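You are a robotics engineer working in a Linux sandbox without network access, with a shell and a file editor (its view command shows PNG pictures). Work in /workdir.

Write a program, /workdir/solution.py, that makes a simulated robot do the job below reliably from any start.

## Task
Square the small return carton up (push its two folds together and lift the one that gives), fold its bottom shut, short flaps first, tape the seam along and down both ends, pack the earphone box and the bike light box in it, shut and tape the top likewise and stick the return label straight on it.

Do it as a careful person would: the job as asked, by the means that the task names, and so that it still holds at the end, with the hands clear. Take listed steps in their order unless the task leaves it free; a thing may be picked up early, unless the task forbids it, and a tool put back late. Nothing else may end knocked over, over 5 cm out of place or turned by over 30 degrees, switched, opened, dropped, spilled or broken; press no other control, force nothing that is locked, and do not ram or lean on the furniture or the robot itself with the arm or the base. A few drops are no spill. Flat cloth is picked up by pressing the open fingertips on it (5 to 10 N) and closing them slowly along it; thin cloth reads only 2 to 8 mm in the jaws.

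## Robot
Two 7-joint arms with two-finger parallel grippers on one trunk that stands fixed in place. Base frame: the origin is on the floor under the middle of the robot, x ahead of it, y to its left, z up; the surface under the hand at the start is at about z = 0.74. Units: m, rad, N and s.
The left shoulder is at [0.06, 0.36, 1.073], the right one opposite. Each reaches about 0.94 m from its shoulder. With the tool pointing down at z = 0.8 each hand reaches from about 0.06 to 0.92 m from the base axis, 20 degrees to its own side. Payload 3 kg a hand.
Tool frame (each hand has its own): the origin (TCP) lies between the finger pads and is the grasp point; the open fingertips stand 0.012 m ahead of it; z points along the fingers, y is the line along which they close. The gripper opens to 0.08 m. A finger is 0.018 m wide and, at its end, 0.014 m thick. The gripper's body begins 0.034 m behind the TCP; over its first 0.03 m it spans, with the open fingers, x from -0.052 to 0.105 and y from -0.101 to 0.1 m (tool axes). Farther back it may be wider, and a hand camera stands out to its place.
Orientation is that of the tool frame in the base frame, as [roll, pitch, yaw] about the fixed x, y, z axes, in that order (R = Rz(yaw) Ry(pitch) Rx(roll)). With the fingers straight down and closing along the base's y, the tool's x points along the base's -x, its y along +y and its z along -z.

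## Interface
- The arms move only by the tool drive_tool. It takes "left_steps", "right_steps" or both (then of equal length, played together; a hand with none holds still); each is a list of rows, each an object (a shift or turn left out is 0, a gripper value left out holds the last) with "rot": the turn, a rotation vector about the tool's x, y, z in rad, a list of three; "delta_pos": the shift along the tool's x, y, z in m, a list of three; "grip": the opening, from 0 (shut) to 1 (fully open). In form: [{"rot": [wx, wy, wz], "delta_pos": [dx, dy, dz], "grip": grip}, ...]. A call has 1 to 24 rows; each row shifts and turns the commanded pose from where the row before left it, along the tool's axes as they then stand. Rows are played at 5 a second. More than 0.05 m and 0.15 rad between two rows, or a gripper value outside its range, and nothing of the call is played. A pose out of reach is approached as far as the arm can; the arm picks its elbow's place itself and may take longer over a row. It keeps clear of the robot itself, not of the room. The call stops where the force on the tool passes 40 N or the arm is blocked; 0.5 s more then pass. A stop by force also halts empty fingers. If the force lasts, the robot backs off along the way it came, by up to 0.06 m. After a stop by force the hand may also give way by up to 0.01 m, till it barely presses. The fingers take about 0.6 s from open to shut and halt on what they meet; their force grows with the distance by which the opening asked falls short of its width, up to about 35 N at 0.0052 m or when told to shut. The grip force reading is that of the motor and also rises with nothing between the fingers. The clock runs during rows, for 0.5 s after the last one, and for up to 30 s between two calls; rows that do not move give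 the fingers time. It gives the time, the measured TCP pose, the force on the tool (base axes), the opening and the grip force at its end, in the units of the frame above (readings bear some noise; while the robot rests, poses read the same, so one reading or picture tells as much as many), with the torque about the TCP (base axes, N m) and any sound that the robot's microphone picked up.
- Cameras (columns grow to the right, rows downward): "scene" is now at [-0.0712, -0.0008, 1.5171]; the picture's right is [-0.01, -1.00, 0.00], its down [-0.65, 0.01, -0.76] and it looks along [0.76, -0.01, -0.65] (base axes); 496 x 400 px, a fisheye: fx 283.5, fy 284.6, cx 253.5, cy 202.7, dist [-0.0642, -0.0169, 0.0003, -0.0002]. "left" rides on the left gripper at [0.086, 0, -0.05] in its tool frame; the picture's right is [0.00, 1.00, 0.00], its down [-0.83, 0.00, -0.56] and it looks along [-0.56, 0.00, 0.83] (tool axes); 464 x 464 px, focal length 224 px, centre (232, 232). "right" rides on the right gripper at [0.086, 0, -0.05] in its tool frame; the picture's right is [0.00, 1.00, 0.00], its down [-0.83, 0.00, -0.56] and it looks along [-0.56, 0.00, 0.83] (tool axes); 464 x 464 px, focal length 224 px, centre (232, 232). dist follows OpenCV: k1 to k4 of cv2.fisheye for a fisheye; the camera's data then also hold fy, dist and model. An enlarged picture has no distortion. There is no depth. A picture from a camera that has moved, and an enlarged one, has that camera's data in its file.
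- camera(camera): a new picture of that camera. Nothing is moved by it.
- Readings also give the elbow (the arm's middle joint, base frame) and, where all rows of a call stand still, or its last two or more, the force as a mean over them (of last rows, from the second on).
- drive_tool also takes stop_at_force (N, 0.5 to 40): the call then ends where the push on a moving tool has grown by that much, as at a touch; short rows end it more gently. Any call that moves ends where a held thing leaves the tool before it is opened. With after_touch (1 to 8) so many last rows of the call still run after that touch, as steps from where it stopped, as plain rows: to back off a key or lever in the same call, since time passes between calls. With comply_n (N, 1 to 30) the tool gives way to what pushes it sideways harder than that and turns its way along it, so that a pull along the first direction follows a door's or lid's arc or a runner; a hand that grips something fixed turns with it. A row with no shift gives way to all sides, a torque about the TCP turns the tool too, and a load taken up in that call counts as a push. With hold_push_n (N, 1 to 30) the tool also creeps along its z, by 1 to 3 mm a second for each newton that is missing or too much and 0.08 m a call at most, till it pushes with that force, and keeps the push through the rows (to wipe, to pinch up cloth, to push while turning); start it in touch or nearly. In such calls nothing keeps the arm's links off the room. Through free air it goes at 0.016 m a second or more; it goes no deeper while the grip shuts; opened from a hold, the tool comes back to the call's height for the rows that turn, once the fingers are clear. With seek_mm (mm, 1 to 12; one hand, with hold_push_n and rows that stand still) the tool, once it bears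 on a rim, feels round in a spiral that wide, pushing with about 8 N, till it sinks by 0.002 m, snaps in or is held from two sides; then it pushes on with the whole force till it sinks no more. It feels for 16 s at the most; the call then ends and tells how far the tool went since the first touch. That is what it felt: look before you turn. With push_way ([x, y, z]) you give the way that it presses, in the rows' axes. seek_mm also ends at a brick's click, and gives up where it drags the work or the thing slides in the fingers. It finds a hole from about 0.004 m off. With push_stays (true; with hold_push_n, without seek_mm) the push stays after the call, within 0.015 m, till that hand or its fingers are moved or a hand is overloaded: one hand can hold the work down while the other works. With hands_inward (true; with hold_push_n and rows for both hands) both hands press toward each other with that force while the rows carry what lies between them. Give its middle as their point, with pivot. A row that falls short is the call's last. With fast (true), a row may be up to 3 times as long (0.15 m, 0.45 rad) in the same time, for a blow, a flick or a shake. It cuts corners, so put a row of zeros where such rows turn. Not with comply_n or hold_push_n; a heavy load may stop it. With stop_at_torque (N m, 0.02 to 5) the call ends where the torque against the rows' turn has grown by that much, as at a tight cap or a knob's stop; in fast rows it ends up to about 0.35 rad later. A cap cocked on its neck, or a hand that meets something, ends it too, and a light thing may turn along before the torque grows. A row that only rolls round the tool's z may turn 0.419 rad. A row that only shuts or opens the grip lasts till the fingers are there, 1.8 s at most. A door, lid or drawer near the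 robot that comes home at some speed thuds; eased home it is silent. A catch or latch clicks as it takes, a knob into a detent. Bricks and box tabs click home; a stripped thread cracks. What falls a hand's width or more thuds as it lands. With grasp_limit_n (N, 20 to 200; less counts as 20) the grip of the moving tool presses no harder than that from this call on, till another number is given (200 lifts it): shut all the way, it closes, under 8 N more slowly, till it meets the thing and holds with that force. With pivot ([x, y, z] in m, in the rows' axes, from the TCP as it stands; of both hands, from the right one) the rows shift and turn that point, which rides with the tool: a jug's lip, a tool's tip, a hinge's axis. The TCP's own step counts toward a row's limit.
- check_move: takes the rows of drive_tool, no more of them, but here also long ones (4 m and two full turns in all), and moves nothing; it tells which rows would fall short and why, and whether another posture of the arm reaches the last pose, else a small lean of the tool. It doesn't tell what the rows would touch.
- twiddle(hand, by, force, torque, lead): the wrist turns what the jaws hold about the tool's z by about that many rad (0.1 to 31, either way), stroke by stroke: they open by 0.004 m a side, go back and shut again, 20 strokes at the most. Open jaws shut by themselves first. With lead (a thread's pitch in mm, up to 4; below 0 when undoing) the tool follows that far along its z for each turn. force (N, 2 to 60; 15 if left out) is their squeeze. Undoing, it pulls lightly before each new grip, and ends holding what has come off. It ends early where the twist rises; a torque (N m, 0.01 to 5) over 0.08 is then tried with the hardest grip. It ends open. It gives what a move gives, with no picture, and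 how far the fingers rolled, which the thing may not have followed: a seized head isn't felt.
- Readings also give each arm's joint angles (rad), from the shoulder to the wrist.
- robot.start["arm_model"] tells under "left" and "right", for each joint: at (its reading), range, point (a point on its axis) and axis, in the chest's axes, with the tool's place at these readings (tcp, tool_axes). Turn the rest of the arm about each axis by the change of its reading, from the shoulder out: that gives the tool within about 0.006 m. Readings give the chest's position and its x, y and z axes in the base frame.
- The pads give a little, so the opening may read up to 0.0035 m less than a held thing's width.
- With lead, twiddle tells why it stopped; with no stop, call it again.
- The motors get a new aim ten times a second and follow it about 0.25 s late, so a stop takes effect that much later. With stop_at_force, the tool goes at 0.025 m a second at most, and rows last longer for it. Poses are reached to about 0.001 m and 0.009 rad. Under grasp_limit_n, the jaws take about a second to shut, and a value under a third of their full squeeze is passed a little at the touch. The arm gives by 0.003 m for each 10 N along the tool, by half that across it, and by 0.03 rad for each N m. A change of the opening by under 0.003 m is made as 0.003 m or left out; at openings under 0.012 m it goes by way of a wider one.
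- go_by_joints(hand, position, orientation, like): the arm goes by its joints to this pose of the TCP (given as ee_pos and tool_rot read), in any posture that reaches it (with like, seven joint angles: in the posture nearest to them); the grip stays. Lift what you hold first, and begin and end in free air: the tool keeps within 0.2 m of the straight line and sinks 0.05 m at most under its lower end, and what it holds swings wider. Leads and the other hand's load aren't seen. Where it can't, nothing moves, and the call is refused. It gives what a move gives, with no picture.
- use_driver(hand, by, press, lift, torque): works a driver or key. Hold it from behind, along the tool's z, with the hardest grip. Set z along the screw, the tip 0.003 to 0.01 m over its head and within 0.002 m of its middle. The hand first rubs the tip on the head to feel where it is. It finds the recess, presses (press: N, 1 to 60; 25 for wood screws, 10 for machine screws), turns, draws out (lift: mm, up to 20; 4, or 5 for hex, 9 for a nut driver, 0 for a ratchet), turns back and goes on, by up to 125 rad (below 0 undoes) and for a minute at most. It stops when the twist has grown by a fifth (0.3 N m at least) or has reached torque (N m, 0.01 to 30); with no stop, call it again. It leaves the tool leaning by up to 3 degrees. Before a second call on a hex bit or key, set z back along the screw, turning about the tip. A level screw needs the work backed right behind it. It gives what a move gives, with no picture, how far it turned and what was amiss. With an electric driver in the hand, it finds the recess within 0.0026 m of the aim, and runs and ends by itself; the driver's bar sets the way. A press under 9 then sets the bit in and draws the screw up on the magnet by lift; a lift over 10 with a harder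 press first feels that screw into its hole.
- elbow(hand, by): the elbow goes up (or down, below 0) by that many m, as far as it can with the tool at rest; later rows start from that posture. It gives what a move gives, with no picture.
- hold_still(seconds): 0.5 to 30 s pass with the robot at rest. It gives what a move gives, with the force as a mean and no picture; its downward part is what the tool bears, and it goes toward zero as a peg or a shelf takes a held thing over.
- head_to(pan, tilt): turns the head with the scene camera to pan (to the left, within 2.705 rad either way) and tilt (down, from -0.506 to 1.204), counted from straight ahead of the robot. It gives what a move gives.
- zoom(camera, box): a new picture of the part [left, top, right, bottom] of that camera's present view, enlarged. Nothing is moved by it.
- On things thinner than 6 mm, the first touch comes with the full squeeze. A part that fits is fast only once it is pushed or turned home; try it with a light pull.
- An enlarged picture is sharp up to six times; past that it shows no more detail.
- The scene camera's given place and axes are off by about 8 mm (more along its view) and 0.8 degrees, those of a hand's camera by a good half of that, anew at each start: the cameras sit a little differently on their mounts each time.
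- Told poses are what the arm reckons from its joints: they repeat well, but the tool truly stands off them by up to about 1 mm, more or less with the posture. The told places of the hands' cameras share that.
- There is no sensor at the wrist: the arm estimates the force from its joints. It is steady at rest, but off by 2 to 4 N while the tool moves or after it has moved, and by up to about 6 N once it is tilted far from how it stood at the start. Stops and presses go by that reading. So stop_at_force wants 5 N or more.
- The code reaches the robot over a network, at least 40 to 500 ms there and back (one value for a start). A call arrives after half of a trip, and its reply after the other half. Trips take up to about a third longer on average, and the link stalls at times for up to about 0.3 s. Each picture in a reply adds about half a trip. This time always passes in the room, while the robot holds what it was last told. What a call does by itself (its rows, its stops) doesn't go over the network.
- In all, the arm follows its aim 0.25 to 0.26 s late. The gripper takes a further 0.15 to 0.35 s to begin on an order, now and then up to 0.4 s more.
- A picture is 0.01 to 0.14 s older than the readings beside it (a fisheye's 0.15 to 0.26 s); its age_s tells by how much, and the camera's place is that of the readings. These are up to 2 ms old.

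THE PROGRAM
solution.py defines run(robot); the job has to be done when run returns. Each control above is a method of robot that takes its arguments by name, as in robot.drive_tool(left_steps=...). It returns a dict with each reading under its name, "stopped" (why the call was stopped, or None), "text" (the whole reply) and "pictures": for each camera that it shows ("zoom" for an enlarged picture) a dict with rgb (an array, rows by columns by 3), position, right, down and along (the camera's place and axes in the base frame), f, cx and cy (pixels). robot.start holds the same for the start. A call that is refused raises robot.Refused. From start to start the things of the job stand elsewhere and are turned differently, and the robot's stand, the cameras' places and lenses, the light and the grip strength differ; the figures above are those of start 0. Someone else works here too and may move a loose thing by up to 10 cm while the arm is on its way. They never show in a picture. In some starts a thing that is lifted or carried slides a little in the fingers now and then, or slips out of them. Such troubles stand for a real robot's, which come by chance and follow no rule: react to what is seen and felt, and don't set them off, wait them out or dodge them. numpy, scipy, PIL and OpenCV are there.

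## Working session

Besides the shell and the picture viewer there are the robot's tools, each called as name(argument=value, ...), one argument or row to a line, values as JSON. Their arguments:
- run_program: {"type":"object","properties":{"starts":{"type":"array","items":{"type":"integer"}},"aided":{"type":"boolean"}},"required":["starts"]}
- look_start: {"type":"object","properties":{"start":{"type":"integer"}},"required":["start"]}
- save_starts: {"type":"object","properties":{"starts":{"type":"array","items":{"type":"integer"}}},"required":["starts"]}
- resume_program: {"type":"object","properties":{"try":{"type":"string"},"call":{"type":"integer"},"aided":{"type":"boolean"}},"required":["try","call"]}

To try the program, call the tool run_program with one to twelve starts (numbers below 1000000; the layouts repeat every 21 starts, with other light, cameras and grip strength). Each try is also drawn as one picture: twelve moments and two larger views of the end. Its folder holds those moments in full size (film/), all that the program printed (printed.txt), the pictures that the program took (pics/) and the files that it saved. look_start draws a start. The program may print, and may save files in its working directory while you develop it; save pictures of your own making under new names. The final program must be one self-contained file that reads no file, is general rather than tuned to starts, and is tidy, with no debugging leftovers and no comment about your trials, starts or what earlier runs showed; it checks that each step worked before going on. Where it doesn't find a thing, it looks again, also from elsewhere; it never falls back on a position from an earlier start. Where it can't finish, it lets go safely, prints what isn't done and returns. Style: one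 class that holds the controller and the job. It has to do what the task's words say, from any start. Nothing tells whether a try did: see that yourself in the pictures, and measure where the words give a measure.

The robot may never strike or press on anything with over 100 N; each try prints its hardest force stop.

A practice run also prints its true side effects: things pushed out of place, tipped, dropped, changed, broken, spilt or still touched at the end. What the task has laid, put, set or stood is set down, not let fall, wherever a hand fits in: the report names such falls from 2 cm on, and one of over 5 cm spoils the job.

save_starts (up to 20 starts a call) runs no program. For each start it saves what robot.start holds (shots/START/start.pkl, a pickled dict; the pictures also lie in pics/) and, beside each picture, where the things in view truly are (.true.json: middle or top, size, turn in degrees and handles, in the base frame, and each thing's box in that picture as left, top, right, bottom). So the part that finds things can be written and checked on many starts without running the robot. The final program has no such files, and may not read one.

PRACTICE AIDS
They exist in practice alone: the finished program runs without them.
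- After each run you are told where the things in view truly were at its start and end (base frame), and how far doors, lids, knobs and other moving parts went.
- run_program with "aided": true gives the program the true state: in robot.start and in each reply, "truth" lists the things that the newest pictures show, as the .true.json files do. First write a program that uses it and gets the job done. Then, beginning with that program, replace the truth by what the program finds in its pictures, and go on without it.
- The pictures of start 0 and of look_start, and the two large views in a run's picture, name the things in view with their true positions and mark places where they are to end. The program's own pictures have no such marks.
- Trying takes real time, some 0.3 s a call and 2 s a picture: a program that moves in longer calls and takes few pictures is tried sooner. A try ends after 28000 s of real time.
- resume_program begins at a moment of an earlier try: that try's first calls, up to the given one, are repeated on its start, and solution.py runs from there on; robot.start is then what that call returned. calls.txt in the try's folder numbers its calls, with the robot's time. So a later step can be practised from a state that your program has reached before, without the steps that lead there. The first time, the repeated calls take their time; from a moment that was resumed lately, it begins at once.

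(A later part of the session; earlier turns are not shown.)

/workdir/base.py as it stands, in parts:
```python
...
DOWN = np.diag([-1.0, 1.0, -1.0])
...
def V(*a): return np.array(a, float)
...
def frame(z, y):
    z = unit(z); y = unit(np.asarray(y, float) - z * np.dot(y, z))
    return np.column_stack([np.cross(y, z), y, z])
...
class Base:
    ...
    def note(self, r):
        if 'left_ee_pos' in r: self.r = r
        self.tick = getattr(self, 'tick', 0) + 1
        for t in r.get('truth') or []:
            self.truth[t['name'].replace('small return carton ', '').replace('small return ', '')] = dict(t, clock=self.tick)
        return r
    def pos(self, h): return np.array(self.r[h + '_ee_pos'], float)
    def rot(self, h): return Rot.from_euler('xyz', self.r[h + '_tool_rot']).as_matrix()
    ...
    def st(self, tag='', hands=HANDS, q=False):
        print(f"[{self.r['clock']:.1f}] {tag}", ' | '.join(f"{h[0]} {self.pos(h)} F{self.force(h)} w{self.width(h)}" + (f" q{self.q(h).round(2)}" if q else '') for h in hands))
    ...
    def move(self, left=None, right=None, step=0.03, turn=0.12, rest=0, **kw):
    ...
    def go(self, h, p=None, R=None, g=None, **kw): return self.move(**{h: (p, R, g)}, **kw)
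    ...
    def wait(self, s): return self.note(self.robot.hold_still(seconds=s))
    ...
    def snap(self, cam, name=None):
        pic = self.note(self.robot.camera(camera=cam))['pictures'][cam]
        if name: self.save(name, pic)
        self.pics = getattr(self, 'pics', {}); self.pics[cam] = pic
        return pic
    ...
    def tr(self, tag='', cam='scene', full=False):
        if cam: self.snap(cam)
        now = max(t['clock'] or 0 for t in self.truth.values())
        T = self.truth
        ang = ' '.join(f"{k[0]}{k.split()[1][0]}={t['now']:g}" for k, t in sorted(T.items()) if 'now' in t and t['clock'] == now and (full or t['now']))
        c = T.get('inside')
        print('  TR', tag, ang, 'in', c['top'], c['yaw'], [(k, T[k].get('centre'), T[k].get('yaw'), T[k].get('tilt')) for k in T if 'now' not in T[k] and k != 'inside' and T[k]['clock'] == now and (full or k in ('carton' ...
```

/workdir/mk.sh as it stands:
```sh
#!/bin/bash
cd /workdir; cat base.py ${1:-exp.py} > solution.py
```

run_program(
  starts=[3],
  aided=true,
)

```text
start 3: the program ran to its end; ended at 64 s after 44 calls; force stops 0; side effects: none; picture: runs/011_start3/film.png
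truly, at the start (base frame, m): earphone box middle [0.612, 0.407, 0.757], turned 27.0 degrees; small return carton inside top [0.653, 0.105, 0.818], turned -90.0 degrees; bike light box middle [0.892, 0.083, 0.76], turned -93.0 degrees; return label middle [0.738, -0.425, 0.815], turned -90.0 degrees; red tape gun middle [0.719, -0.262, 0.769], turned 0.0 degrees; small return carton back bottom flap middle [0.609, -0.045, 0.751], turned to 0.0 degrees (shut 90.0, open 0.0); small return carton back wall middle [0.695, -0.045, 0.751], turned to 178.0 degrees (shut 90.0, open 0.0); small return carton left bottom flap middle [0.613, 0.14, 0.748], turned to 0.0 degrees (shut 90.0, open 0.0); small return carton back top flap middle [0.781, -0.045, 0.751], turned to 0.0 degrees (shut 90.0, open 0.0); small return carton front bottom flap middle [0.609, 0.105, 0.742], turned to 0.0 degrees (shut 90.0, open 0.0); label feeder middle [0.771, -0.425, 0.777], turned -90.0 degrees; small return carton left wall middle [0.695, 0.14, 0.748], turned to 2.0 degrees (shut 90.0, open 0.0); small return carton left top flap middle [0.777, 0.14, 0.748], turned to 0.0 degrees (shut 90.0, open 0.0); small return carton front top flap middle [0.781, 0.105, 0.742], turned to 0.0 degrees (shut 90.0, open 0.0)
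truly, at the end (base frame, m): earphone box middle [0.612, 0.407, 0.757], turned 27.0 degrees; small return carton inside top [0.652, 0.113, 0.818], turned -90.0 degrees; bike light box middle [0.892, 0.083, 0.76], turned -93.0 degrees; return label middle [0.738, -0.425, 0.815], turned -90.0 degrees; small return carton left wall middle [0.694, 0.148, 0.748], turned to 2.0 degrees (shut 90.0, open 0.0); red tape gun middle [0.719, -0.264, 0.769], turned 0.0 degrees; small return carton left top flap middle [0.776, 0.148, 0.748], turned to -0.1 degrees (shut 90.0, open 0.0); small return carton left bottom flap middle [0.611, 0.148, 0.748], turned to 0.1 degrees (shut 90.0, open 0.0); small return carton back wall middle [0.694, -0.037, 0.751], turned to 178.0 degrees (shut 90.0, open 0.0); small return carton back top flap middle [0.78, -0.037, 0.751], turned to 0.1 degrees (shut 90.0, open 0.0); small return carton back bottom flap middle [0.608, -0.037, 0.751], turned to 0.2 degrees (shut 90.0, open 0.0); small return carton front bottom flap middle [0.608, 0.113, 0.742], turned to 0.0 degrees (shut 90.0, open 0.0); label feeder middle [0.771, -0.425, 0.777], turned -90.0 degrees; carton leaflet middle [1.099, 0.02, 0.873], turned -90.0 degrees
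truly, parts that move: small return carton back bottom flap turns from 90 (shut) to 0 (open) degrees: 0 at the start, 0 to 0.2 on the way, 0.2 at the end; small return carton back wall turns from 90 (shut) to 0 (open) degrees: 178 at the start, 164.8 to 178 on the way, 178 at the end; small return carton left bottom flap turns from 90 (shut) to 0 (open) degrees: 0 at the start, 0 to 0.1 on the way, 0.1 at the end; small return carton back top flap turns from 90 (shut) to 0 (open) degrees: 0 at the start, 0 to 0.1 on the way, 0.1 at the end; small return carton front bottom flap turns from 90 (shut) to 0 (open) degrees: 0 at the start, 0 to 0.1 on the way, 0 at the end; small return carton left wall turns from 90 (shut) to 0 (open) degrees: 2 at the start, 2 to 15.2 on the way, 2 at the end; small return carton left top flap turns from 90 (shut) to 0 (open) degrees: 0 at the start, -0.1 to 0 on the way, -0.1 at the end; small return carton front top flap turns from 90 (shut) to 0 (open) degrees: 0 at the start, 0 to 0.4 on the way, 0.4 at the end
.0402 | r [ 0.6954 -0.1609  0.7586] F[ 2.2 -4.9 -1. ] w0.0402
  TR  bw=178 lw=2 in [0.653, 0.108, 0.819] -90.0 []
[-180.    -0.2   90.1] [-179.8    0.2   90. ]
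[18.8] up 0.012 l [0.6957 0.2263 0.7523] F[-0.3 11.9  0.2] w0.0402 | r [ 0.6951 -0.161   0.7579] F[ 0.2 -7.8 -1.6] w0.0402
  TR  bw=178 lw=2 in [0.653, 0.108, 0.82] -90.0 []
[-179.9   -0.3   90.2] [-179.7    0.4   90. ]
[23.2] up 0.018 l [0.6962 0.2265 0.7523] F[-0.2 15.8  1.3] w0.0402 | r [ 0.6955 -0.1607  0.7575] F[  1.2 -14.8  -1.8] w0.0402
  TR  bw=178 lw=2 in [0.653, 0.108, 0.82] -90.0 []
[-180.    -0.4   90.2] [-179.7    0.5   90. ]
[27.5] up 0.024 l [0.6966 0.2262 0.7525] F[-0.6 20.9  1.6] w0.0402 | r [ 0.6956 -0.1609  0.757 ] F[  1.2 -19.   -0.4] w0.0402
  TR  bw=176.9 lw=3.1 in [0.653, 0.107, 0.819] -90.0 []
[180.   -0.6  90.2] [-179.7    0.6   89.9]
[30.9] more l [0.6964 0.2249 0.7524] F[-0.5 18.8  1.3] w0.0402 | r [ 0.6961 -0.1582  0.7886] F[  0.  -15.3   0.9] w0.0402
  TR  bw=164.8 lw=15.2 in [0.653, 0.105, 0.819] -90.0 []
  TR released bw=178 fb=0.1 ft=0.1 lw=2 in [0.652, 0.108, 0.818] -90.0 []
== lean 11 -11
  TR  bw=178 fb=0.1 ft=0.1 lw=2 in [0.652, 0.108, 0.818] -90.0 []
[39.4] touch l [0.6953 0.2301 0.7541] F[-0.4  1.3  0.1] w0.0402 | r [ 0.6947 -0.1615  0.7575] F[ 2.4  0.1 -0.9] w0.0402
[42.8] up 0.006 l [0.6958 0.2297 0.7541] F[-0.4  6.5  0.5] w0.0402 | r [ 0.6954 -0.161   0.7633] F[ 2.2 -3.9 -2.1] w0.0402
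  TR  bw=176.5 fb=0.1 ft=0.1 lw=3.5 in [0.653, 0.11, 0.819] -90.0 []
[-180.    10.5   90. ] [179.7 -10.9  90. ]
[46.1] more l [0.6957 0.2287 0.7542] F[-0.5  4.6  0.3] w0.0402 | r [ 0.695  -0.1602  0.793 ] F[ 0.8 -2.9 -0.6] w0.0402
  TR  bw=176.2 fb=0.1 ft=0.1 lw=3.8 in [0.653, 0.114, 0.827] -90.0 []
  TR released bb=0.1 bw=178 lb=0.1 lw=2 in [0.653, 0.109, 0.818] -90.0 []
== lean 6 -11
  TR  bb=0.1 bw=178 lb=0.1 lw=2 in [0.653, 0.109, 0.818] -90.0 []
[54.6] touch l [0.6958 0.2341 0.7534] F[-0.3  1.8  0.8] w0.0402 | r [ 0.6959 -0.1568  0.7593] F[ 0.5 -0.4 -0.4] w0.0402
[58.1] up 0.006 l [0.6961 0.2333 0.7532] F[-0.5  6.6  1.2] w0.0402 | r [ 0.6961 -0.157   0.7652] F[ 1.5 -4.6 -0.5] w0.0402
  TR  bb=0.1 bw=176.2 lb=0.1 lw=3.8 in [0.652, 0.114, 0.819] -90.0 []
[179.8   5.4  90. ] [-179.9  -10.8   89.9]
[61.4] more l [0.6962 0.2326 0.7533] F[-0.6  5.   1.2] w0.0402 | r [ 0.6956 -0.1555  0.7952] F[ 0.4 -2.4 -2. ] w0.0402
  TR  bb=0.1 bw=176.2 lb=0.1 lw=3.8 in [0.652, 0.12, 0.828] -90.0 []
  TR released bb=0.2 bt=0.1 bw=178 ft=0.4 lb=0.1 lt=-0.1 lw=2 in [0.652, 0.113, 0.818] -90.0 []
```

View /workdir/runs/010_start3/v01_fold.png

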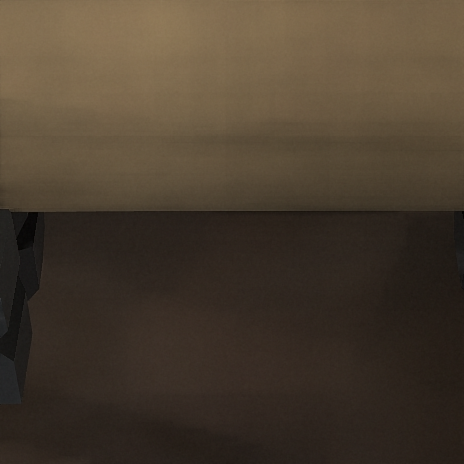

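```bash
cd /workdir
cat > exp.py <<'EOF'
def lean(t): return frame([0,-np.sin(np.radians(t)),-np.cos(np.radians(t))],[1,0,0])
def square(b,yc,top=90):
    tl,trr,el,er=8,-5,0.003,0.009
    zl=0.74+el+0.012*np.cos(np.radians(tl))-0.009*abs(np.sin(np.radians(tl)))
    zr=0.74+er+0.012*np.cos(np.radians(trr))-0.009*abs(np.sin(np.radians(trr)))
    b.move(left=(V(0.695,yc+0.14,0.85),lean(tl),0.055),right=(V(0.695,yc-0.275,0.87),lean(trr),0.055),step=0.04)
    b.move(left=(V(0.695,yc+0.15,zl),lean(tl)),right=(V(0.695,yc-0.275,zr),lean(trr)),step=0.02,rest=2)
    b.go('right',V(0.695,yc-0.22,zr),step=0.002,stop_at_force=6); b.st('touch')
    p0=b.cmd['right'][0].copy(); l0=b.cmd['left'][0].copy()
    d=0.018
    b.move(right=(p0+V(0,d/2,0),),left=(l0-V(0,d/2,0),),step=0.002,rest=1); b.st()
    def arc(th): 
        th=np.radians(th); t0=np.radians(2)
        return p0+V(0,0.15*(np.cos(t0)-np.cos(th)),0.15*(np.sin(th)-np.sin(t0)))
    def sq(t): return np.interp(t,[0,8,30,50],[d,d,0.004,0.0])/2
    def lp(t):
        k=np.clip((t-30)/60,0,1)
        return (l0+V(0,-sq(t)-0.002*k,0.03*k),lean(tl+np.interp(t,[0,30,90],[0,8,42])))
    ts=[3,4,5,6,8,10,12,15,18,21,24,27,30]
    b.move(right=[(arc(t)+V(0,sq(t),0),) for t in ts],left=[lp(t) for t in ts],rest=2); b.st('30'); b.tr()
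    ts=range(33,61,3)
    b.move(right=[(arc(t)+V(0,sq(t),0),) for t in ts],left=[lp(t) for t in ts],rest=2); b.st('60'); b.tr()
    ts=range(63,91,3)
    b.move(right=[(arc(t)+V(0,sq(t),0),) for t in ts],left=[lp(t) for t in ts],rest=2); b.st('90',q=True); b.tr(); b.snap('scene','90')
    return arc
def run(robot):
    b=Base(robot)
    b.note(robot.head_to(pan=0.05,tilt=0.75))
    arc=square(b,0.105)
    b.move(right=[(arc(t)-V(0,0.003,0),) for t in range(87,29,-3)],rest=2); b.st('back 30'); b.tr(); b.snap('scene','back')
    b.wait(10); b.tr('10s')
EOF
./mk.sh
```

```text
(no output)
```

run_program(
  starts=[3],
  aided=true,
)

```text
start 3: the program ran to its end; ended at 41 s after 18 calls; force stops 0; side effects: rt carton is still touched; rt carton right is still touched; rt carton back is still touched; rt carton left is still touched; picture: runs/012_start3/film.png
truly, at the start (base frame, m): earphone box middle [0.612, 0.407, 0.757], turned 27.0 degrees; small return carton inside top [0.653, 0.105, 0.818], turned -90.0 degrees; bike light box middle [0.892, 0.083, 0.76], turned -93.0 degrees; return label middle [0.738, -0.425, 0.815], turned -90.0 degrees; red tape gun middle [0.719, -0.262, 0.769], turned 0.0 degrees; small return carton back bottom flap middle [0.609, -0.045, 0.751], turned to 0.0 degrees (shut 90.0, open 0.0); small return carton back wall middle [0.695, -0.045, 0.751], turned to 178.0 degrees (shut 90.0, open 0.0); small return carton left bottom flap middle [0.613, 0.14, 0.748], turned to 0.0 degrees (shut 90.0, open 0.0); small return carton back top flap middle [0.781, -0.045, 0.751], turned to 0.0 degrees (shut 90.0, open 0.0); small return carton front bottom flap middle [0.609, 0.105, 0.742], turned to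 0.0 degrees (shut 90.0, open 0.0); label feeder middle [0.771, -0.425, 0.777], turned -90.0 degrees; small return carton left wall middle [0.695, 0.14, 0.748], turned to 2.0 degrees (shut 90.0, open 0.0); small return carton left top flap middle [0.777, 0.14, 0.748], turned to 0.0 degrees (shut 90.0, open 0.0); small return carton front top flap middle [0.781, 0.105, 0.742], turned to 0.0 degrees (shut 90.0, open 0.0)
truly, at the end (base frame, m): small return carton middle [0.694, 0.133, 0.761], turned -90.0 degrees; earphone box middle [0.612, 0.407, 0.757], turned 27.0 degrees; small return carton inside top [0.652, 0.119, 0.836], turned -90.0 degrees; bike light box middle [0.892, 0.083, 0.76], turned -93.0 degrees; small return carton left wall middle [0.694, 0.177, 0.821], turned to 40.2 degrees (shut 90.0, open 0.0); small return carton back wall middle [0.694, 0.003, 0.84], turned to 139.8 degrees (shut 90.0, open 0.0); small return carton left top flap middle [0.777, 0.177, 0.821], turned to 0.0 degrees (shut 90.0, open 0.0); small return carton left bottom flap middle [0.612, 0.177, 0.821], turned to 0.0 degrees (shut 90.0, open 0.0); small return carton right bottom flap middle [0.612, -0.042, 0.78], turned to -0.0 degrees (shut 90.0, open 0.0); small return carton back top flap middle [0.781, 0.003, 0.84], turned to 0.0 degrees (shut 90.0, open 0.0); small return carton back bottom flap middle [0.608, 0.003, 0.84], turned to 0.0 degrees (shut 90.0, open 0.0); small return carton front bottom flap middle [0.608, 0.133, 0.761], turned to -0.0 degrees (shut 90.0, open 0.0); red tape gun middle [0.719, -0.262, 0.769], turned 0.0 degrees; label feeder middle [0.771, -0.425, 0.777], turned -90.0 degrees; carton leaflet middle [1.099, 0.02, 0.873], turned -90.0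 degrees
truly, parts that move: small return carton back bottom flap turns from 90 (shut) to 0 (open) degrees: 0 at the start, 0 to 0 on the way, 0 at the end; small return carton back wall turns from 90 (shut) to 0 (open) degrees: 178 at the start, 77.9 to 178 on the way, 139.8 at the end; small return carton left bottom flap turns from 90 (shut) to 0 (open) degrees: 0 at the start, 0 to 0 on the way, 0 at the end; small return carton back top flap turns from 90 (shut) to 0 (open) degrees: 0 at the start, 0 to 0 on the way, 0 at the end; small return carton front bottom flap turns from 90 (shut) to 0 (open) degrees: 0 at the start, 0 to 0 on the way, -0 at the end; small return carton left wall turns from 90 (shut) to 0 (open) degrees: 2 at the start, 2 to 102.1 on the way, 40.2 at the end; small return carton left top flap turns from 90 (shut) to 0 (open) degrees: 0 at the start, 0 to 0 on the way, 0 at the end; small return carton front top flap turns from 90 (shut) to 0 (open) degrees: 0 at the start, 0 to 0.3 on the way, 0.3 at the end
[12.5] touch l [0.6951 0.258  0.7535] F[-0.3  2.3  1.8] w0.055 | r [ 0.6954 -0.1323  0.7604] F[ 0.7 -1.1 -0.6] w0.055
[14.3]  l [0.6958 0.2571 0.7534] F[-0.4 18.5  1.9] w0.055 | r [ 0.6969 -0.1322  0.7596] F[ -0.3 -15.8  -0.6] w0.055
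[17.9] 30 l [0.6957 0.258  0.7546] F[0.5 8.4 2.9] w0.055 | r [ 0.6954 -0.1134  0.8297] F[ 1.7 -3.9 -1.5] w0.055
  TR  bw=149.4 ft=0.3 lw=30.6 in [0.653, 0.135, 0.82] -90.0 []
[21.1] 60 l [0.6957 0.2576 0.7686] F[-1.1  5.1  0.4] w0.055 | r [ 0.6957 -0.0595  0.8852] F[ 0.3 -4.7  1.8] w0.055
  TR  bw=114 ft=0.3 lw=66 in [0.653, 0.127, 0.829] -90.0 [('carton', [0.695, 0.134, 0.752], -90.0, 6)]
[24.3] 90 l [0.6953 0.2552 0.7834] F[-0.9  4.   0.6] w0.055 q[-0.62  0.98  0.7   1.78  0.47  0.72 -2.09] | r [0.6946 0.0174 0.9048] F[ 0.9 -1.6 -0.3] w0.055 q[ 0.58  0.75 -0.07  1.4   0.16  0.96  2.01]
  TR  bw=78 ft=0.3 lw=102 in [0.652, 0.118, 0.837] -90.0 [('carton', [0.694, 0.132, 0.762], -90.0, 11)]
[29.8] back 30 l [0.6953 0.2554 0.7833] F[-0.7  3.8  1.3] w0.055 | r [ 0.6954 -0.1157  0.8298] F[2.9 0.6 0.6] w0.055
  TR  bw=139.8 ft=0.3 lw=40.2 in [0.652, 0.119, 0.836] -90.0 [('carton', [0.694, 0.133, 0.761], -90.0, 10)]
  TR 10s bw=139.8 ft=0.3 lw=40.2 in [0.652, 0.119, 0.836] -90.0 [('carton', [0.694, 0.133, 0.761], -90.0, 10)]
```

```bash
cd /workdir
python3 - <<'EOF'
s=open('exp.py').read()
s=s[:s.index('def run(')]
s=s.replace("0.03*k),lean(tl+np.interp(t,[0,30,90],[0,8,42]))","0.014*k),lean(tl+np.interp(t,[0,30,90],[0,8,36]))")
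s=s.replace("ts=range(63,91,3)","ts=range(63,85,3)")
open('sq.py','w').write(s)
EOF
cat > exp0.py <<'EOF'
def run(robot):
    b=Base(robot)
    b.note(robot.head_to(pan=0.05,tilt=0.75))
    arc=square(b,0.105)
    p=b.cmd['right'][0]
    b.go('right',V(p[0],p[1],0.875),lean(0),step=0.005); b.tr()
    b.go('right',V(p[0],p[1],0.85),step=0.003,stop_at_force=7); b.st('palm'); b.tr()
    b.go('right',b.cmd['right'][0]+V(0,0,-0.003),rest=3); b.st('press'); b.tr()
    b.go('left',b.pos('left')+V(0,0.04,0.03),step=0.01); b.st('left away'); b.tr(); b.snap('scene','held')
    # left hand pushes the left bottom flap in
    yl=b.truth['left wall']['centre'][1]; print(b.truth['left wall'],b.truth['left bottom flap'])
    RV=frame([0,0,-1],[1,0,0])
    b.go('left',V(0.62,yl+0.06,0.93),DOWN,g=0); b.st(q=True)
    b.snap('left','l')
EOF
cat sq.py exp0.py > exp.py; ./mk.sh
```

```text
(no output)
```

run_program(
  starts=[3],
  aided=true,
)

```text
start 3: the program ran to its end; ended at 35 s after 24 calls; force stops 1, the hardest at 49 N; side effects: rt carton right is still touched; picture: runs/013_start3/film.png
truly, at the start (base frame, m): earphone box middle [0.612, 0.407, 0.757], turned 27.0 degrees; small return carton inside top [0.653, 0.105, 0.818], turned -90.0 degrees; bike light box middle [0.892, 0.083, 0.76], turned -93.0 degrees; return label middle [0.738, -0.425, 0.815], turned -90.0 degrees; red tape gun middle [0.719, -0.262, 0.769], turned 0.0 degrees; small return carton back bottom flap middle [0.609, -0.045, 0.751], turned to 0.0 degrees (shut 90.0, open 0.0); small return carton back wall middle [0.695, -0.045, 0.751], turned to 178.0 degrees (shut 90.0, open 0.0); small return carton left bottom flap middle [0.613, 0.14, 0.748], turned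 to 0.0 degrees (shut 90.0, open 0.0); small return carton back top flap middle [0.781, -0.045, 0.751], turned to 0.0 degrees (shut 90.0, open 0.0); small return carton front bottom flap middle [0.609, 0.105, 0.742], turned to 0.0 degrees (shut 90.0, open 0.0); label feeder middle [0.771, -0.425, 0.777], turned -90.0 degrees; small return carton left wall middle [0.695, 0.14, 0.748], turned to 2.0 degrees (shut 90.0, open 0.0); small return carton left top flap middle [0.777, 0.14, 0.748], turned to 0.0 degrees (shut 90.0, open 0.0); small return carton front top flap middle [0.781, 0.105, 0.742], turned to 0.0 degrees (shut 90.0, open 0.0)
truly, at the end (base frame, m): small return carton middle [0.694, 0.133, 0.742], turned -90.0 degrees; earphone box middle [0.612, 0.407, 0.757], turned 27.0 degrees; small return carton back wall middle [0.694, 0.125, 0.895], turned to 92.8 degrees (shut 90.0, open 0.0); small return carton right bottom flap middle [0.612, 0.017, 0.818], turned to -0.0 degrees (shut 90.0, open 0.0); small return carton left bottom flap middle [0.612, 0.241, 0.819], turned to 0.0 degrees (shut 90.0, open 0.0); small return carton back top flap middle [0.781, 0.125, 0.895], turned to 0.1 degrees (shut 90.0, open 0.0); small return carton left wall middle [0.694, 0.241, 0.819], turned to 87.2 degrees (shut 90.0, open 0.0); small return carton back bottom flap middle [0.608, 0.125, 0.895], turned to 0.1 degrees (shut 90.0, open 0.0); small return carton left top flap middle [0.777, 0.241, 0.819], turned to 0.0 degrees (shut 90.0, open 0.0); small return carton front top flap middle [0.781, 0.133, 0.742], turned to 0.2 degrees (shut 90.0, open 0.0); small return carton front bottom flap middle [0.608, 0.132, 0.742], turned to 0.0 degrees (shut 90.0, open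 0.0); red tape gun middle [0.719, -0.262, 0.769], turned 0.0 degrees; carton leaflet middle [1.099, 0.02, 0.873], turned -90.0 degrees
truly, parts that move: small return carton back bottom flap turns from 90 (shut) to 0 (open) degrees: 0 at the start, 0 to 0.1 on the way, 0.1 at the end; small return carton back wall turns from 90 (shut) to 0 (open) degrees: 178 at the start, 87 to 178 on the way, 92.8 at the end; small return carton left bottom flap turns from 90 (shut) to 0 (open) degrees: 0 at the start, 0 to 0 on the way, 0 at the end; small return carton back top flap turns from 90 (shut) to 0 (open) degrees: 0 at the start, 0 to 0.1 on the way, 0.1 at the end; small return carton front bottom flap turns from 90 (shut) to 0 (open) degrees: 0 at the start, 0 to 0 on the way, 0 at the end; small return carton left wall turns from 90 (shut) to 0 (open) degrees: 2 at the start, 2 to 93 on the way, 87.2 at the end; small return carton left top flap turns from 90 (shut) to 0 (open) degrees: 0 at the start, 0 to 0 on the way, 0 at the end; small return carton front top flap turns from 90 (shut) to 0 (open) degrees: 0 at the start, 0 to 0.2 on the way, 0.2 at the end
7537] F[0.  2.6 1.2] w0.055 | r [ 0.6955 -0.1318  0.7604] F[ 1.1 -1.1 -0.2] w0.055
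[14.3]  l [0.696  0.2577 0.7535] F[ 0.  17.9  1.6] w0.055 | r [ 0.6966 -0.1317  0.7599] F[  1.7 -15.7   1.5] w0.055
[17.9] 30 l [0.696  0.2583 0.7545] F[0.6 8.2 2.4] w0.055 | r [ 0.6956 -0.1132  0.8295] F[ 1.5 -5.3 -1.1] w0.055
  TR  bw=149.6 ft=0.2 lw=30.4 in [0.653, 0.136, 0.82] -90.0 []
[21.1] 60 l [0.6953 0.2583 0.7602] F[-0.9  5.2  0.2] w0.055 | r [ 0.6961 -0.0585  0.8855] F[-0.3 -4.5  2.4] w0.055
  TR  bw=116.1 ft=0.2 lw=63.9 in [0.652, 0.13, 0.825] -90.0 [('carton', [0.694, 0.135, 0.748], -90.0, 3)]
[23.9] 90 l [0.6952 0.2559 0.7662] F[-1.1  5.2  0.2] w0.055 q[-0.52  0.93  0.61  1.78  0.4   0.64 -2.01] | r [0.6954 0.0019 0.9046] F[ 0.7 -1.6  1.1] w0.055 q[ 0.56  0.72 -0.08  1.44  0.16  0.94  1.99]
  TR  bw=88.3 ft=0.2 lw=91.7 in [0.652, 0.124, 0.829] -90.0 [('carton', [0.694, 0.132, 0.753], -90.0, 6)]
   STOP 26.2 stopped in row 6 (right hand): the force on the tool passed its limit at 49 N (the readings are from after the stop); the commanded pose is now the measured one
  TR  bw=87.2 ft=0.2 lw=92.8 in [0.652, 0.124, 0.829] -90.0 [('carton', [0.694, 0.132, 0.753], -90.0, 6)]
[27.6] palm l [0.6953 0.2558 0.7659] F[-1.1  4.4  0.8] w0.055 | r [0.6965 0.0056 0.9049] F[1.  0.1 3.4] w0.055
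  TR  bw=87.1 ft=0.2 lw=92.9 in [0.652, 0.124, 0.829] -90.0 [('carton', [0.694, 0.132, 0.752], -90.0, 6)]
[29.1] press l [0.6952 0.2559 0.7659] F[-0.9  4.2  0.7] w0.055 | r [0.6965 0.0057 0.9048] F[-0.1 -0.3  8.1] w0.055
  TR  bw=87.1 ft=0.2 lw=92.9 in [0.652, 0.124, 0.829] -90.0 [('carton', [0.694, 0.132, 0.752], -90.0, 6)]
[31.1] left away l [0.6956 0.299  0.7962] F[0.7 1.  0.6] w0.055 | r [0.6965 0.0057 0.9048] F[-0.1  0.   8.3] w0.055
  TR  bb=0.1 bt=0.1 bw=92.8 ft=0.2 lw=87.2 in [0.652, 0.132, 0.818] -90.0 [('carton', [0.694, 0.132, 0.742], -90.0, 0)]
{'name': 'small return carton left wall', 'centre': [0.694, 0.241, 0.819], 'moves': 'turns', 'axis': [-1.0, 0.0, 0.0], 'pivot': [0.694, 0.235, 0.894], 'now': 87.2, 'shut_open': [90.0, 0.0], 'clock': 23} {'name': 'small return carton left bottom flap', 'centre': [0.612, 0.241, 0.819], 'handles': [[0.582, 0.239, 0.843]], 'moves': 'turns', 'axis': [0.0, -0.05, 1.0], 'pivot': [0.65, 0.241, 0.819], 'now': 0.0, 'shut_open': [90.0, 0.0], 'clock': 23}
[35.2]  l [0.6204 0.3033 0.9304] F[-0.1 -0.3 -1. ] w0.0 q[ 0.1   0.23  0.01  2.16 -0.02  0.75  0.12] | r [0.6965 0.0058 0.9048] F[0.1 0.3 7.9] w0.055 q[ 0.59  0.75 -0.1   1.4   0.12  0.98  2.02]
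```

```bash
cd /workdir
cat > exp.py <<'EOF'
def lean(t): return frame([0,-np.sin(np.radians(t)),-np.cos(np.radians(t))],[1,0,0])
def run(robot):
    b=Base(robot)
    b.cmd['right']=(b.pos('right')+V(0,0,-0.003),b.rot('right'))
    b.go('left',V(0.695,0.16,0.95),lean(0),g=0.055)
    b.go('left',V(0.695,0.16,0.90),step=0.004,stop_at_force=5); b.st('touch'); 
    b.go('left',b.cmd['left'][0]+V(0,0,-0.003),rest=2); b.st('press')
    b.go('right',b.pos('right')+V(0,-0.1,0.1)); b.tr()
    p0=b.cmd['left'][0].copy(); t0=np.radians(b.truth['left wall']['now'])
    def arc(th):
        th=np.radians(th); return p0+V(0,0.15*(np.cos(t0)-np.cos(th)),0.15*(np.sin(th)-np.sin(t0)))
    cur=87
    for t in [100,120,100,90,80,70,90,155,120,100,90,80,70,60]:
        ts=np.linspace(cur,t,int(abs(t-cur)/4)+2)[1:]
        b.move(left=[(arc(x),) for x in ts],rest=4); cur=t; b.st(str(t),['left']); b.tr()
    for dz in [0.004,0.01,0.03]:
        b.go('left',arc(60)+V(0,0,dz),step=0.002,rest=3); b.st('lift',['left']); b.tr()
    b.wait(10); b.tr()
EOF
./mk.sh
```

```text
(no output)
```

resume_program(
  try="runs/013_start3",
  call=24,
  aided=true,
)

```text
start 3: the program ran to its end; ended at 100 s after 41 calls; force stops 1, the hardest at 49 N; side effects: none; picture: runs/014_start3/film.png
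truly, at the start (base frame, m): earphone box middle [0.612, 0.407, 0.757], turned 27.0 degrees; small return carton inside top [0.653, 0.105, 0.818], turned -90.0 degrees; bike light box middle [0.892, 0.083, 0.76], turned -93.0 degrees; return label middle [0.738, -0.425, 0.815], turned -90.0 degrees; red tape gun middle [0.719, -0.262, 0.769], turned 0.0 degrees; small return carton back bottom flap middle [0.609, -0.045, 0.751], turned to 0.0 degrees (shut 90.0, open 0.0); small return carton back wall middle [0.695, -0.045, 0.751], turned to 178.0 degrees (shut 90.0, open 0.0); small return carton left bottom flap middle [0.613, 0.14, 0.748], turned to 0.0 degrees (shut 90.0, open 0.0); small return carton back top flap middle [0.781, -0.045, 0.751], turned to 0.0 degrees (shut 90.0, open 0.0); small return carton front bottom flap middle [0.609, 0.105, 0.742], turned to 0.0 degrees (shut 90.0, open 0.0); label feeder middle [0.771, -0.425, 0.777], turned -90.0 degrees; small return carton left wall middle [0.695, 0.14, 0.748], turned to 2.0 degrees (shut 90.0, open 0.0); small return carton left top flap middle [0.777, 0.14, 0.748], turned to 0.0 degrees (shut 90.0, open 0.0); small return carton front top flap middle [0.781, 0.105, 0.742], turned to 0.0 degrees (shut 90.0, open 0.0)
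truly, at the end (base frame, m): small return carton middle [0.693, 0.188, 0.742], turned -90.0 degrees; earphone box middle [0.612, 0.407, 0.757], turned 27.0 degrees; small return carton inside top [0.651, 0.188, 0.818], turned -90.0 degrees; bike light box middle [0.892, 0.083, 0.76], turned -93.0 degrees; return label middle [0.738, -0.425, 0.815], turned -90.0 degrees; small return carton back wall middle [0.693, 0.076, 0.845], turned to 138.7 degrees (shut 90.0, open 0.0); small return carton left wall middle [0.693, 0.243, 0.795], turned to 41.3 degrees (shut 90.0, open 0.0); small return carton back top flap middle [0.779, 0.076, 0.844], turned to 0.1 degrees (shut 90.0, open 0.0); small return carton back bottom flap middle [0.607, 0.076, 0.844], turned to 0.1 degrees (shut 90.0, open 0.0); small return carton left top flap middle [0.775, 0.243, 0.795], turned to 0.0 degrees (shut 90.0, open 0.0); small return carton left bottom flap middle [0.61, 0.243, 0.795], turned to 0.0 degrees (shut 90.0, open 0.0); small return carton right wall middle [0.693, 0.021, 0.792], turned to 41.3 degrees (shut 90.0, open 0.0); small return carton right top flap middle [0.775, 0.021, 0.792], turned to -0.0 degrees (shut 90.0, open 0.0); small return carton right bottom flap middle [0.611, 0.021, 0.792], turned to -0.0 degrees (shut 90.0, open 0.0); small return carton front top flap middle [0.779, 0.188, 0.742], turned to 0.2 degrees (shut 90.0, open 0.0); small return carton front bottom flap middle [0.606, 0.188, 0.742], turned to 0.0 degrees (shut 90.0, open 0.0)
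truly, parts that move: small return carton back bottom flap turns from 90 (shut) to 0 (open) degrees: 0 at the start, 0 to 0.1 on the way, 0.1 at the end; small return carton back wall turns from 90 (shut) to 0 (open) degrees: 178 at the start, 87 to 178 on the way, 138.7 at the end; small return carton left bottom flap turns from 90 (shut) to 0 (open) degrees: 0 at the start, 0 to 0 on the way, 0 at the end; small return carton back top flap turns from 90 (shut) to 0 (open) degrees: 0 at the start, 0 to 0.1 on the way, 0.1 at the end; small return carton front bottom flap turns from 90 (shut) to 0 (open) degrees: 0 at the start, 0 to 0 on the way, 0 at the end; small return carton left wall turns from 90 (shut) to 0 (open) degrees: 2 at the start, 2 to 93 on the way, 41.3 at the end; small return carton left top flap turns from 90 (shut) to 0 (open) degrees: 0 at the start, 0 to 0 on the way, 0 at the end; small return carton front top flap turns from 90 (shut) to 0 (open) degrees: 0 at the start, 0 to 0.2 on the way, 0.2 at the end
0.188, 0.742], -90.0, 0)]
[57.6] 80 l [0.6941 0.2459 0.9812] F[-0.4  1.6  0.8] w0.055
  TR  bb=0.1 bt=0.1 bw=138.7 ft=0.2 lw=41.3 in [0.651, 0.188, 0.818] -90.0 [('carton', [0.693, 0.188, 0.742], -90.0, 0)]
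[59.7] 70 l [0.6941 0.221  0.9742] F[0.1 0.8 0.4] w0.055
  TR  bb=0.1 bt=0.1 bw=138.7 ft=0.2 lw=41.3 in [0.651, 0.188, 0.818] -90.0 [('carton', [0.693, 0.188, 0.742], -90.0, 0)]
[62.5] 90 l [0.694  0.2716 0.9833] F[0.9 0.  0. ] w0.055
  TR  bb=0.1 bt=0.1 bw=138.7 ft=0.2 lw=41.3 in [0.651, 0.188, 0.818] -90.0 [('carton', [0.693, 0.188, 0.742], -90.0, 0)]
[67.5] 155 l [0.6941 0.4072 0.8968] F[-0.3  0.1  0.8] w0.055
  TR  bb=0.1 bt=0.1 bw=138.7 ft=0.2 lw=41.3 in [0.651, 0.188, 0.818] -90.0 [('carton', [0.693, 0.188, 0.742], -90.0, 0)]
[70.8] 120 l [0.694  0.3469 0.9633] F[ 1.2  1.4 -0.1] w0.055
  TR  bb=0.1 bt=0.1 bw=138.7 ft=0.2 lw=41.3 in [0.651, 0.188, 0.818] -90.0 [('carton', [0.693, 0.188, 0.742], -90.0, 0)]
[73.6] 100 l [0.694  0.2979 0.9809] F[1.1 1.5 0.1] w0.055
  TR  bb=0.1 bt=0.1 bw=138.7 ft=0.2 lw=41.3 in [0.651, 0.188, 0.818] -90.0 [('carton', [0.693, 0.188, 0.742], -90.0, 0)]
[75.8] 90 l [0.6942 0.2722 0.9833] F[ 0.9  2.  -0.7] w0.055
  TR  bb=0.1 bt=0.1 bw=138.7 ft=0.2 lw=41.3 in [0.651, 0.188, 0.818] -90.0 [('carton', [0.693, 0.188, 0.742], -90.0, 0)]
[77.9] 80 l [0.6941 0.2463 0.981 ] F[ 0.   1.  -0.4] w0.055
  TR  bb=0.1 bt=0.1 bw=138.7 ft=0.2 lw=41.3 in [0.651, 0.188, 0.818] -90.0 [('carton', [0.693, 0.188, 0.742], -90.0, 0)]
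[80.1] 70 l [0.6945 0.2204 0.9739] F[-0.7  1.  -0.5] w0.055
  TR  bb=0.1 bt=0.1 bw=138.7 ft=0.2 lw=41.3 in [0.651, 0.188, 0.818] -90.0 [('carton', [0.693, 0.188, 0.742], -90.0, 0)]
[82.2] 60 l [0.6941 0.1974 0.9632] F[ 0.5  0.9 -0.4] w0.055
  TR  bb=0.1 bt=0.1 bw=138.7 ft=0.2 lw=41.3 in [0.651, 0.188, 0.818] -90.0 [('carton', [0.693, 0.188, 0.742], -90.0, 0)]
[84.1] lift l [0.694  0.1976 0.967 ] F[ 0.2  0.3 -0.8] w0.055
  TR  bb=0.1 bt=0.1 bw=138.7 ft=0.2 lw=41.3 in [0.651, 0.188, 0.818] -90.0 [('carton', [0.693, 0.188, 0.742], -90.0, 0)]
[86.1] lift l [0.6941 0.1975 0.9731] F[ 0.4  0.6 -0.5] w0.055
  TR  bb=0.1 bt=0.1 bw=138.7 ft=0.2 lw=41.3 in [0.651, 0.188, 0.818] -90.0 [('carton', [0.693, 0.188, 0.742], -90.0, 0)]
[89.4] lift l [0.6949 0.1974 0.993 ] F[-0.7  0.5 -0.2] w0.055
  TR  bb=0.1 bt=0.1 bw=138.7 ft=0.2 lw=41.3 in [0.651, 0.188, 0.818] -90.0 [('carton', [0.693, 0.188, 0.742], -90.0, 0)]
  TR  bb=0.1 bt=0.1 bw=138.7 ft=0.2 lw=41.3 in [0.651, 0.188, 0.818] -90.0 [('carton', [0.693, 0.188, 0.742], -90.0, 0)]
```

```bash
cd /workdir; cat $(ls -d runs/*/ | tail -1)printed.txt | head -14
```

```text
[41.0] touch l [0.6941 0.1591 0.936 ] F[ 0.1 -0.6  1. ] w0.055 | r [0.6962 0.0058 0.9044] F[ 0.   0.5 -0.4] w0.055
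[42.2] press l [0.6946 0.1596 0.9337] F[-0.7 -0.3  3.7] w0.055 | r [0.6964 0.0053 0.9039] F[ 1.4  0.4 -3. ] w0.055
  TR  bb=0.1 bt=0.1 bw=138.7 ft=0.2 lw=41.3 in [0.651, 0.188, 0.818] -90.0 [('carton', [0.693, 0.188, 0.742], -90.0, 0)]
[47.7] 100 l [0.6941 0.2975 0.9811] F[ 0.3 -0.9 -1.2] w0.055
  TR  bb=0.1 bt=0.1 bw=138.7 ft=0.2 lw=41.3 in [0.651, 0.188, 0.818] -90.0 [('carton', [0.693, 0.188, 0.742], -90.0, 0)]
[50.5] 120 l [0.6939 0.3465 0.9635] F[0.9 0.3 0.5] w0.055
  TR  bb=0.1 bt=0.1 bw=138.7 ft=0.2 lw=41.3 in [0.651, 0.188, 0.818] -90.0 [('carton', [0.693, 0.188, 0.742], -90.0, 0)]
[53.2] 100 l [0.6943 0.2975 0.9813] F[ 0.6  1.  -0.3] w0.055
  TR  bb=0.1 bt=0.1 bw=138.7 ft=0.2 lw=41.3 in [0.651, 0.188, 0.818] -90.0 [('carton', [0.693, 0.188, 0.742], -90.0, 0)]
[55.4] 90 l [0.6941 0.2715 0.9835] F[0.3 1.5 0.4] w0.055
  TR  bb=0.1 bt=0.1 bw=138.7 ft=0.2 lw=41.3 in [0.651, 0.188, 0.818] -90.0 [('carton', [0.693, 0.188, 0.742], -90.0, 0)]
[57.6] 80 l [0.6941 0.2459 0.9812] F[-0.4  1.6  0.8] w0.055
  TR  bb=0.1 bt=0.1 bw=138.7 ft=0.2 lw=41.3 in [0.651, 0.188, 0.818] -90.0 [('carton', [0.693, 0.188, 0.742], -90.0, 0)]
[59.7] 70 l [0.6941 0.221  0.9742] F[0.1 0.8 0.4] w0.055
```

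```bash
cd /workdir
sed -i 's/V(0.695,0.16,0.95)/V(0.695,0.205,0.95)/; s/V(0.695,0.16,0.90)/V(0.695,0.205,0.90)/; s/for t in \[100,120,100,90,80,70,90,155,120,100,90,80,70,60\]/for t in [120,150,120,100,90]/; s/arc(60)/arc(90)/; s/b.st(str(t),\[.left.\]); b.tr()/b.st(str(t),["left"]); b.tr()/' exp.py; ./mk.sh; sed -i "s/and (full or k in ('carton',))\]/and full]/" base.py; ./mk.sh
```

```text
(no output)
```

resume_program(
  try="runs/013_start3",
  call=24,
  aided=true,
)

```text
start 3: the program ran to its end; ended at 78 s after 23 calls; force stops 0; side effects: none; picture: runs/015_start3/film.png
truly, at the start (base frame, m): earphone box middle [0.612, 0.407, 0.757], turned 27.0 degrees; small return carton inside top [0.653, 0.105, 0.818], turned -90.0 degrees; bike light box middle [0.892, 0.083, 0.76], turned -93.0 degrees; return label middle [0.738, -0.425, 0.815], turned -90.0 degrees; red tape gun middle [0.719, -0.262, 0.769], turned 0.0 degrees; small return carton back bottom flap middle [0.609, -0.045, 0.751], turned to 0.0 degrees (shut 90.0, open 0.0); small return carton back wall middle [0.695, -0.045, 0.751], turned to 178.0 degrees (shut 90.0, open 0.0); small return carton left bottom flap middle [0.613, 0.14, 0.748], turned to 0.0 degrees (shut 90.0, open 0.0); small return carton back top flap middle [0.781, -0.045, 0.751], turned to 0.0 degrees (shut 90.0, open 0.0); small return carton front bottom flap middle [0.609, 0.105, 0.742], turned to 0.0 degrees (shut 90.0, open 0.0); label feeder middle [0.771, -0.425, 0.777], turned -90.0 degrees; small return carton left wall middle [0.695, 0.14, 0.748], turned to 2.0 degrees (shut 90.0, open 0.0); small return carton left top flap middle [0.777, 0.14, 0.748], turned to 0.0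 degrees (shut 90.0, open 0.0); small return carton front top flap middle [0.781, 0.105, 0.742], turned to 0.0 degrees (shut 90.0, open 0.0)
truly, at the end (base frame, m): small return carton middle [0.693, 0.187, 0.742], turned -90.0 degrees; earphone box middle [0.612, 0.407, 0.757], turned 27.0 degrees; small return carton inside top [0.651, 0.187, 0.818], turned -90.0 degrees; bike light box middle [0.892, 0.083, 0.76], turned -93.0 degrees; return label middle [0.738, -0.425, 0.815], turned -90.0 degrees; small return carton left wall middle [0.693, 0.242, 0.795], turned to 41.3 degrees (shut 90.0, open 0.0); small return carton left top flap middle [0.776, 0.242, 0.795], turned to 0.0 degrees (shut 90.0, open 0.0); small return carton left bottom flap middle [0.611, 0.242, 0.795], turned to 0.0 degrees (shut 90.0, open 0.0); small return carton back wall middle [0.693, 0.074, 0.845], turned to 138.7 degrees (shut 90.0, open 0.0); small return carton right wall middle [0.693, 0.019, 0.792], turned to 41.3 degrees (shut 90.0, open 0.0); small return carton back top flap middle [0.78, 0.074, 0.844], turned to 0.1 degrees (shut 90.0, open 0.0); small return carton back bottom flap middle [0.607, 0.074, 0.844], turned to 0.1 degrees (shut 90.0, open 0.0); small return carton right top flap middle [0.776, 0.02, 0.792], turned to -0.0 degrees (shut 90.0, open 0.0); small return carton right bottom flap middle [0.611, 0.019, 0.792], turned to -0.0 degrees (shut 90.0, open 0.0); small return carton front top flap middle [0.78, 0.187, 0.742], turned to 0.2 degrees (shut 90.0, open 0.0); small return carton front bottom flap middle [0.607, 0.187, 0.742], turned to 0.0 degrees (shut 90.0, open 0.0)
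truly, parts that move: small return carton back bottom flap turns from 90 (shut) to 0 (open) degrees: 0 at the start, 0 to 0.1 on the way, 0.1 at the end; small return carton back wall turns from 90 (shut) to 0 (open) degrees: 178 at the start, 92.8 to 178 on the way, 138.7 at the end; small return carton left bottom flap turns from 90 (shut) to 0 (open) degrees: 0 at the start, 0 to 0 on the way, 0 at the end; small return carton back top flap turns from 90 (shut) to 0 (open) degrees: 0 at the start, 0 to 0.1 on the way, 0.1 at the end; small return carton front bottom flap turns from 90 (shut) to 0 (open) degrees: 0 at the start, 0 to 0 on the way, 0 at the end; small return carton left wall turns from 90 (shut) to 0 (open) degrees: 2 at the start, 2 to 87.2 on the way, 41.3 at the end; small return carton left top flap turns from 90 (shut) to 0 (open) degrees: 0 at the start, 0 to 0 on the way, 0 at the end; small return carton front top flap turns from 90 (shut) to 0 (open) degrees: 0 at the start, 0 to 0.2 on the way, 0.2 at the end
[41.8] touch l [0.6948 0.2046 0.9094] F[-0.2  0.1  1.7] w0.055 | r [0.6958 0.0059 0.9037] F[ 1.3 -0.8  1.1] w0.055
[43.0] press l [0.6948 0.2043 0.9063] F[-0.1  0.6  1.9] w0.055 | r [0.6965 0.0056 0.9049] F[2.4 1.1 0.6] w0.055
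  TR  bb=0.1 bt=0.1 bw=138.7 ft=0.2 lw=41.3 in [0.651, 0.187, 0.818] -90.0 []
[48.8] 120 l [0.6941 0.3923 0.9371] F[0.6 0.2 0.3] w0.055
  TR  bb=0.1 bt=0.1 bw=138.7 ft=0.2 lw=41.3 in [0.651, 0.187, 0.818] -90.0 []
[52.0] 150 l [0.6939 0.447  0.8828] F[-0.3  0.3  0.5] w0.055
  TR  bb=0.1 bt=0.1 bw=138.7 ft=0.2 lw=41.3 in [0.651, 0.187, 0.818] -90.0 []
[55.1] 120 l [0.6946 0.3931 0.9372] F[0.5 1.  0.4] w0.055
  TR  bb=0.1 bt=0.1 bw=138.7 ft=0.2 lw=41.3 in [0.651, 0.187, 0.818] -90.0 []
[57.9] 100 l [0.6946 0.3435 0.9553] F[0.1 1.4 0.5] w0.055
  TR  bb=0.1 bt=0.1 bw=138.7 ft=0.2 lw=41.3 in [0.651, 0.187, 0.818] -90.0 []
[60.1] 90 l [0.6943 0.3175 0.9574] F[-0.2  0.8  0. ] w0.055
  TR  bb=0.1 bt=0.1 bw=138.7 ft=0.2 lw=41.3 in [0.651, 0.187, 0.818] -90.0 []
[61.8] lift l [0.6942 0.3175 0.9609] F[ 0.5  0.7 -0.4] w0.055
  TR  bb=0.1 bt=0.1 bw=138.7 ft=0.2 lw=41.3 in [0.651, 0.187, 0.818] -90.0 []
[63.8] lift l [0.6942 0.3176 0.9672] F[ 0.4  0.3 -1. ] w0.055
  TR  bb=0.1 bt=0.1 bw=138.7 ft=0.2 lw=41.3 in [0.651, 0.187, 0.818] -90.0 []
[67.2] lift l [0.694  0.3176 0.987 ] F[ 0.2  0.6 -0.7] w0.055
  TR  bb=0.1 bt=0.1 bw=138.7 ft=0.2 lw=41.3 in [0.651, 0.187, 0.818] -90.0 []
  TR  bb=0.1 bt=0.1 bw=138.7 ft=0.2 lw=41.3 in [0.651, 0.187, 0.818] -90.0 []
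```

```bash
cd /workdir && sed -i 's/V(0.695,0.205,0.90),step=0.004,stop_at_force=5/V(0.695,0.205,0.9085),step=0.004/' exp.py; ./mk.sh
```

```text
(no output)
```

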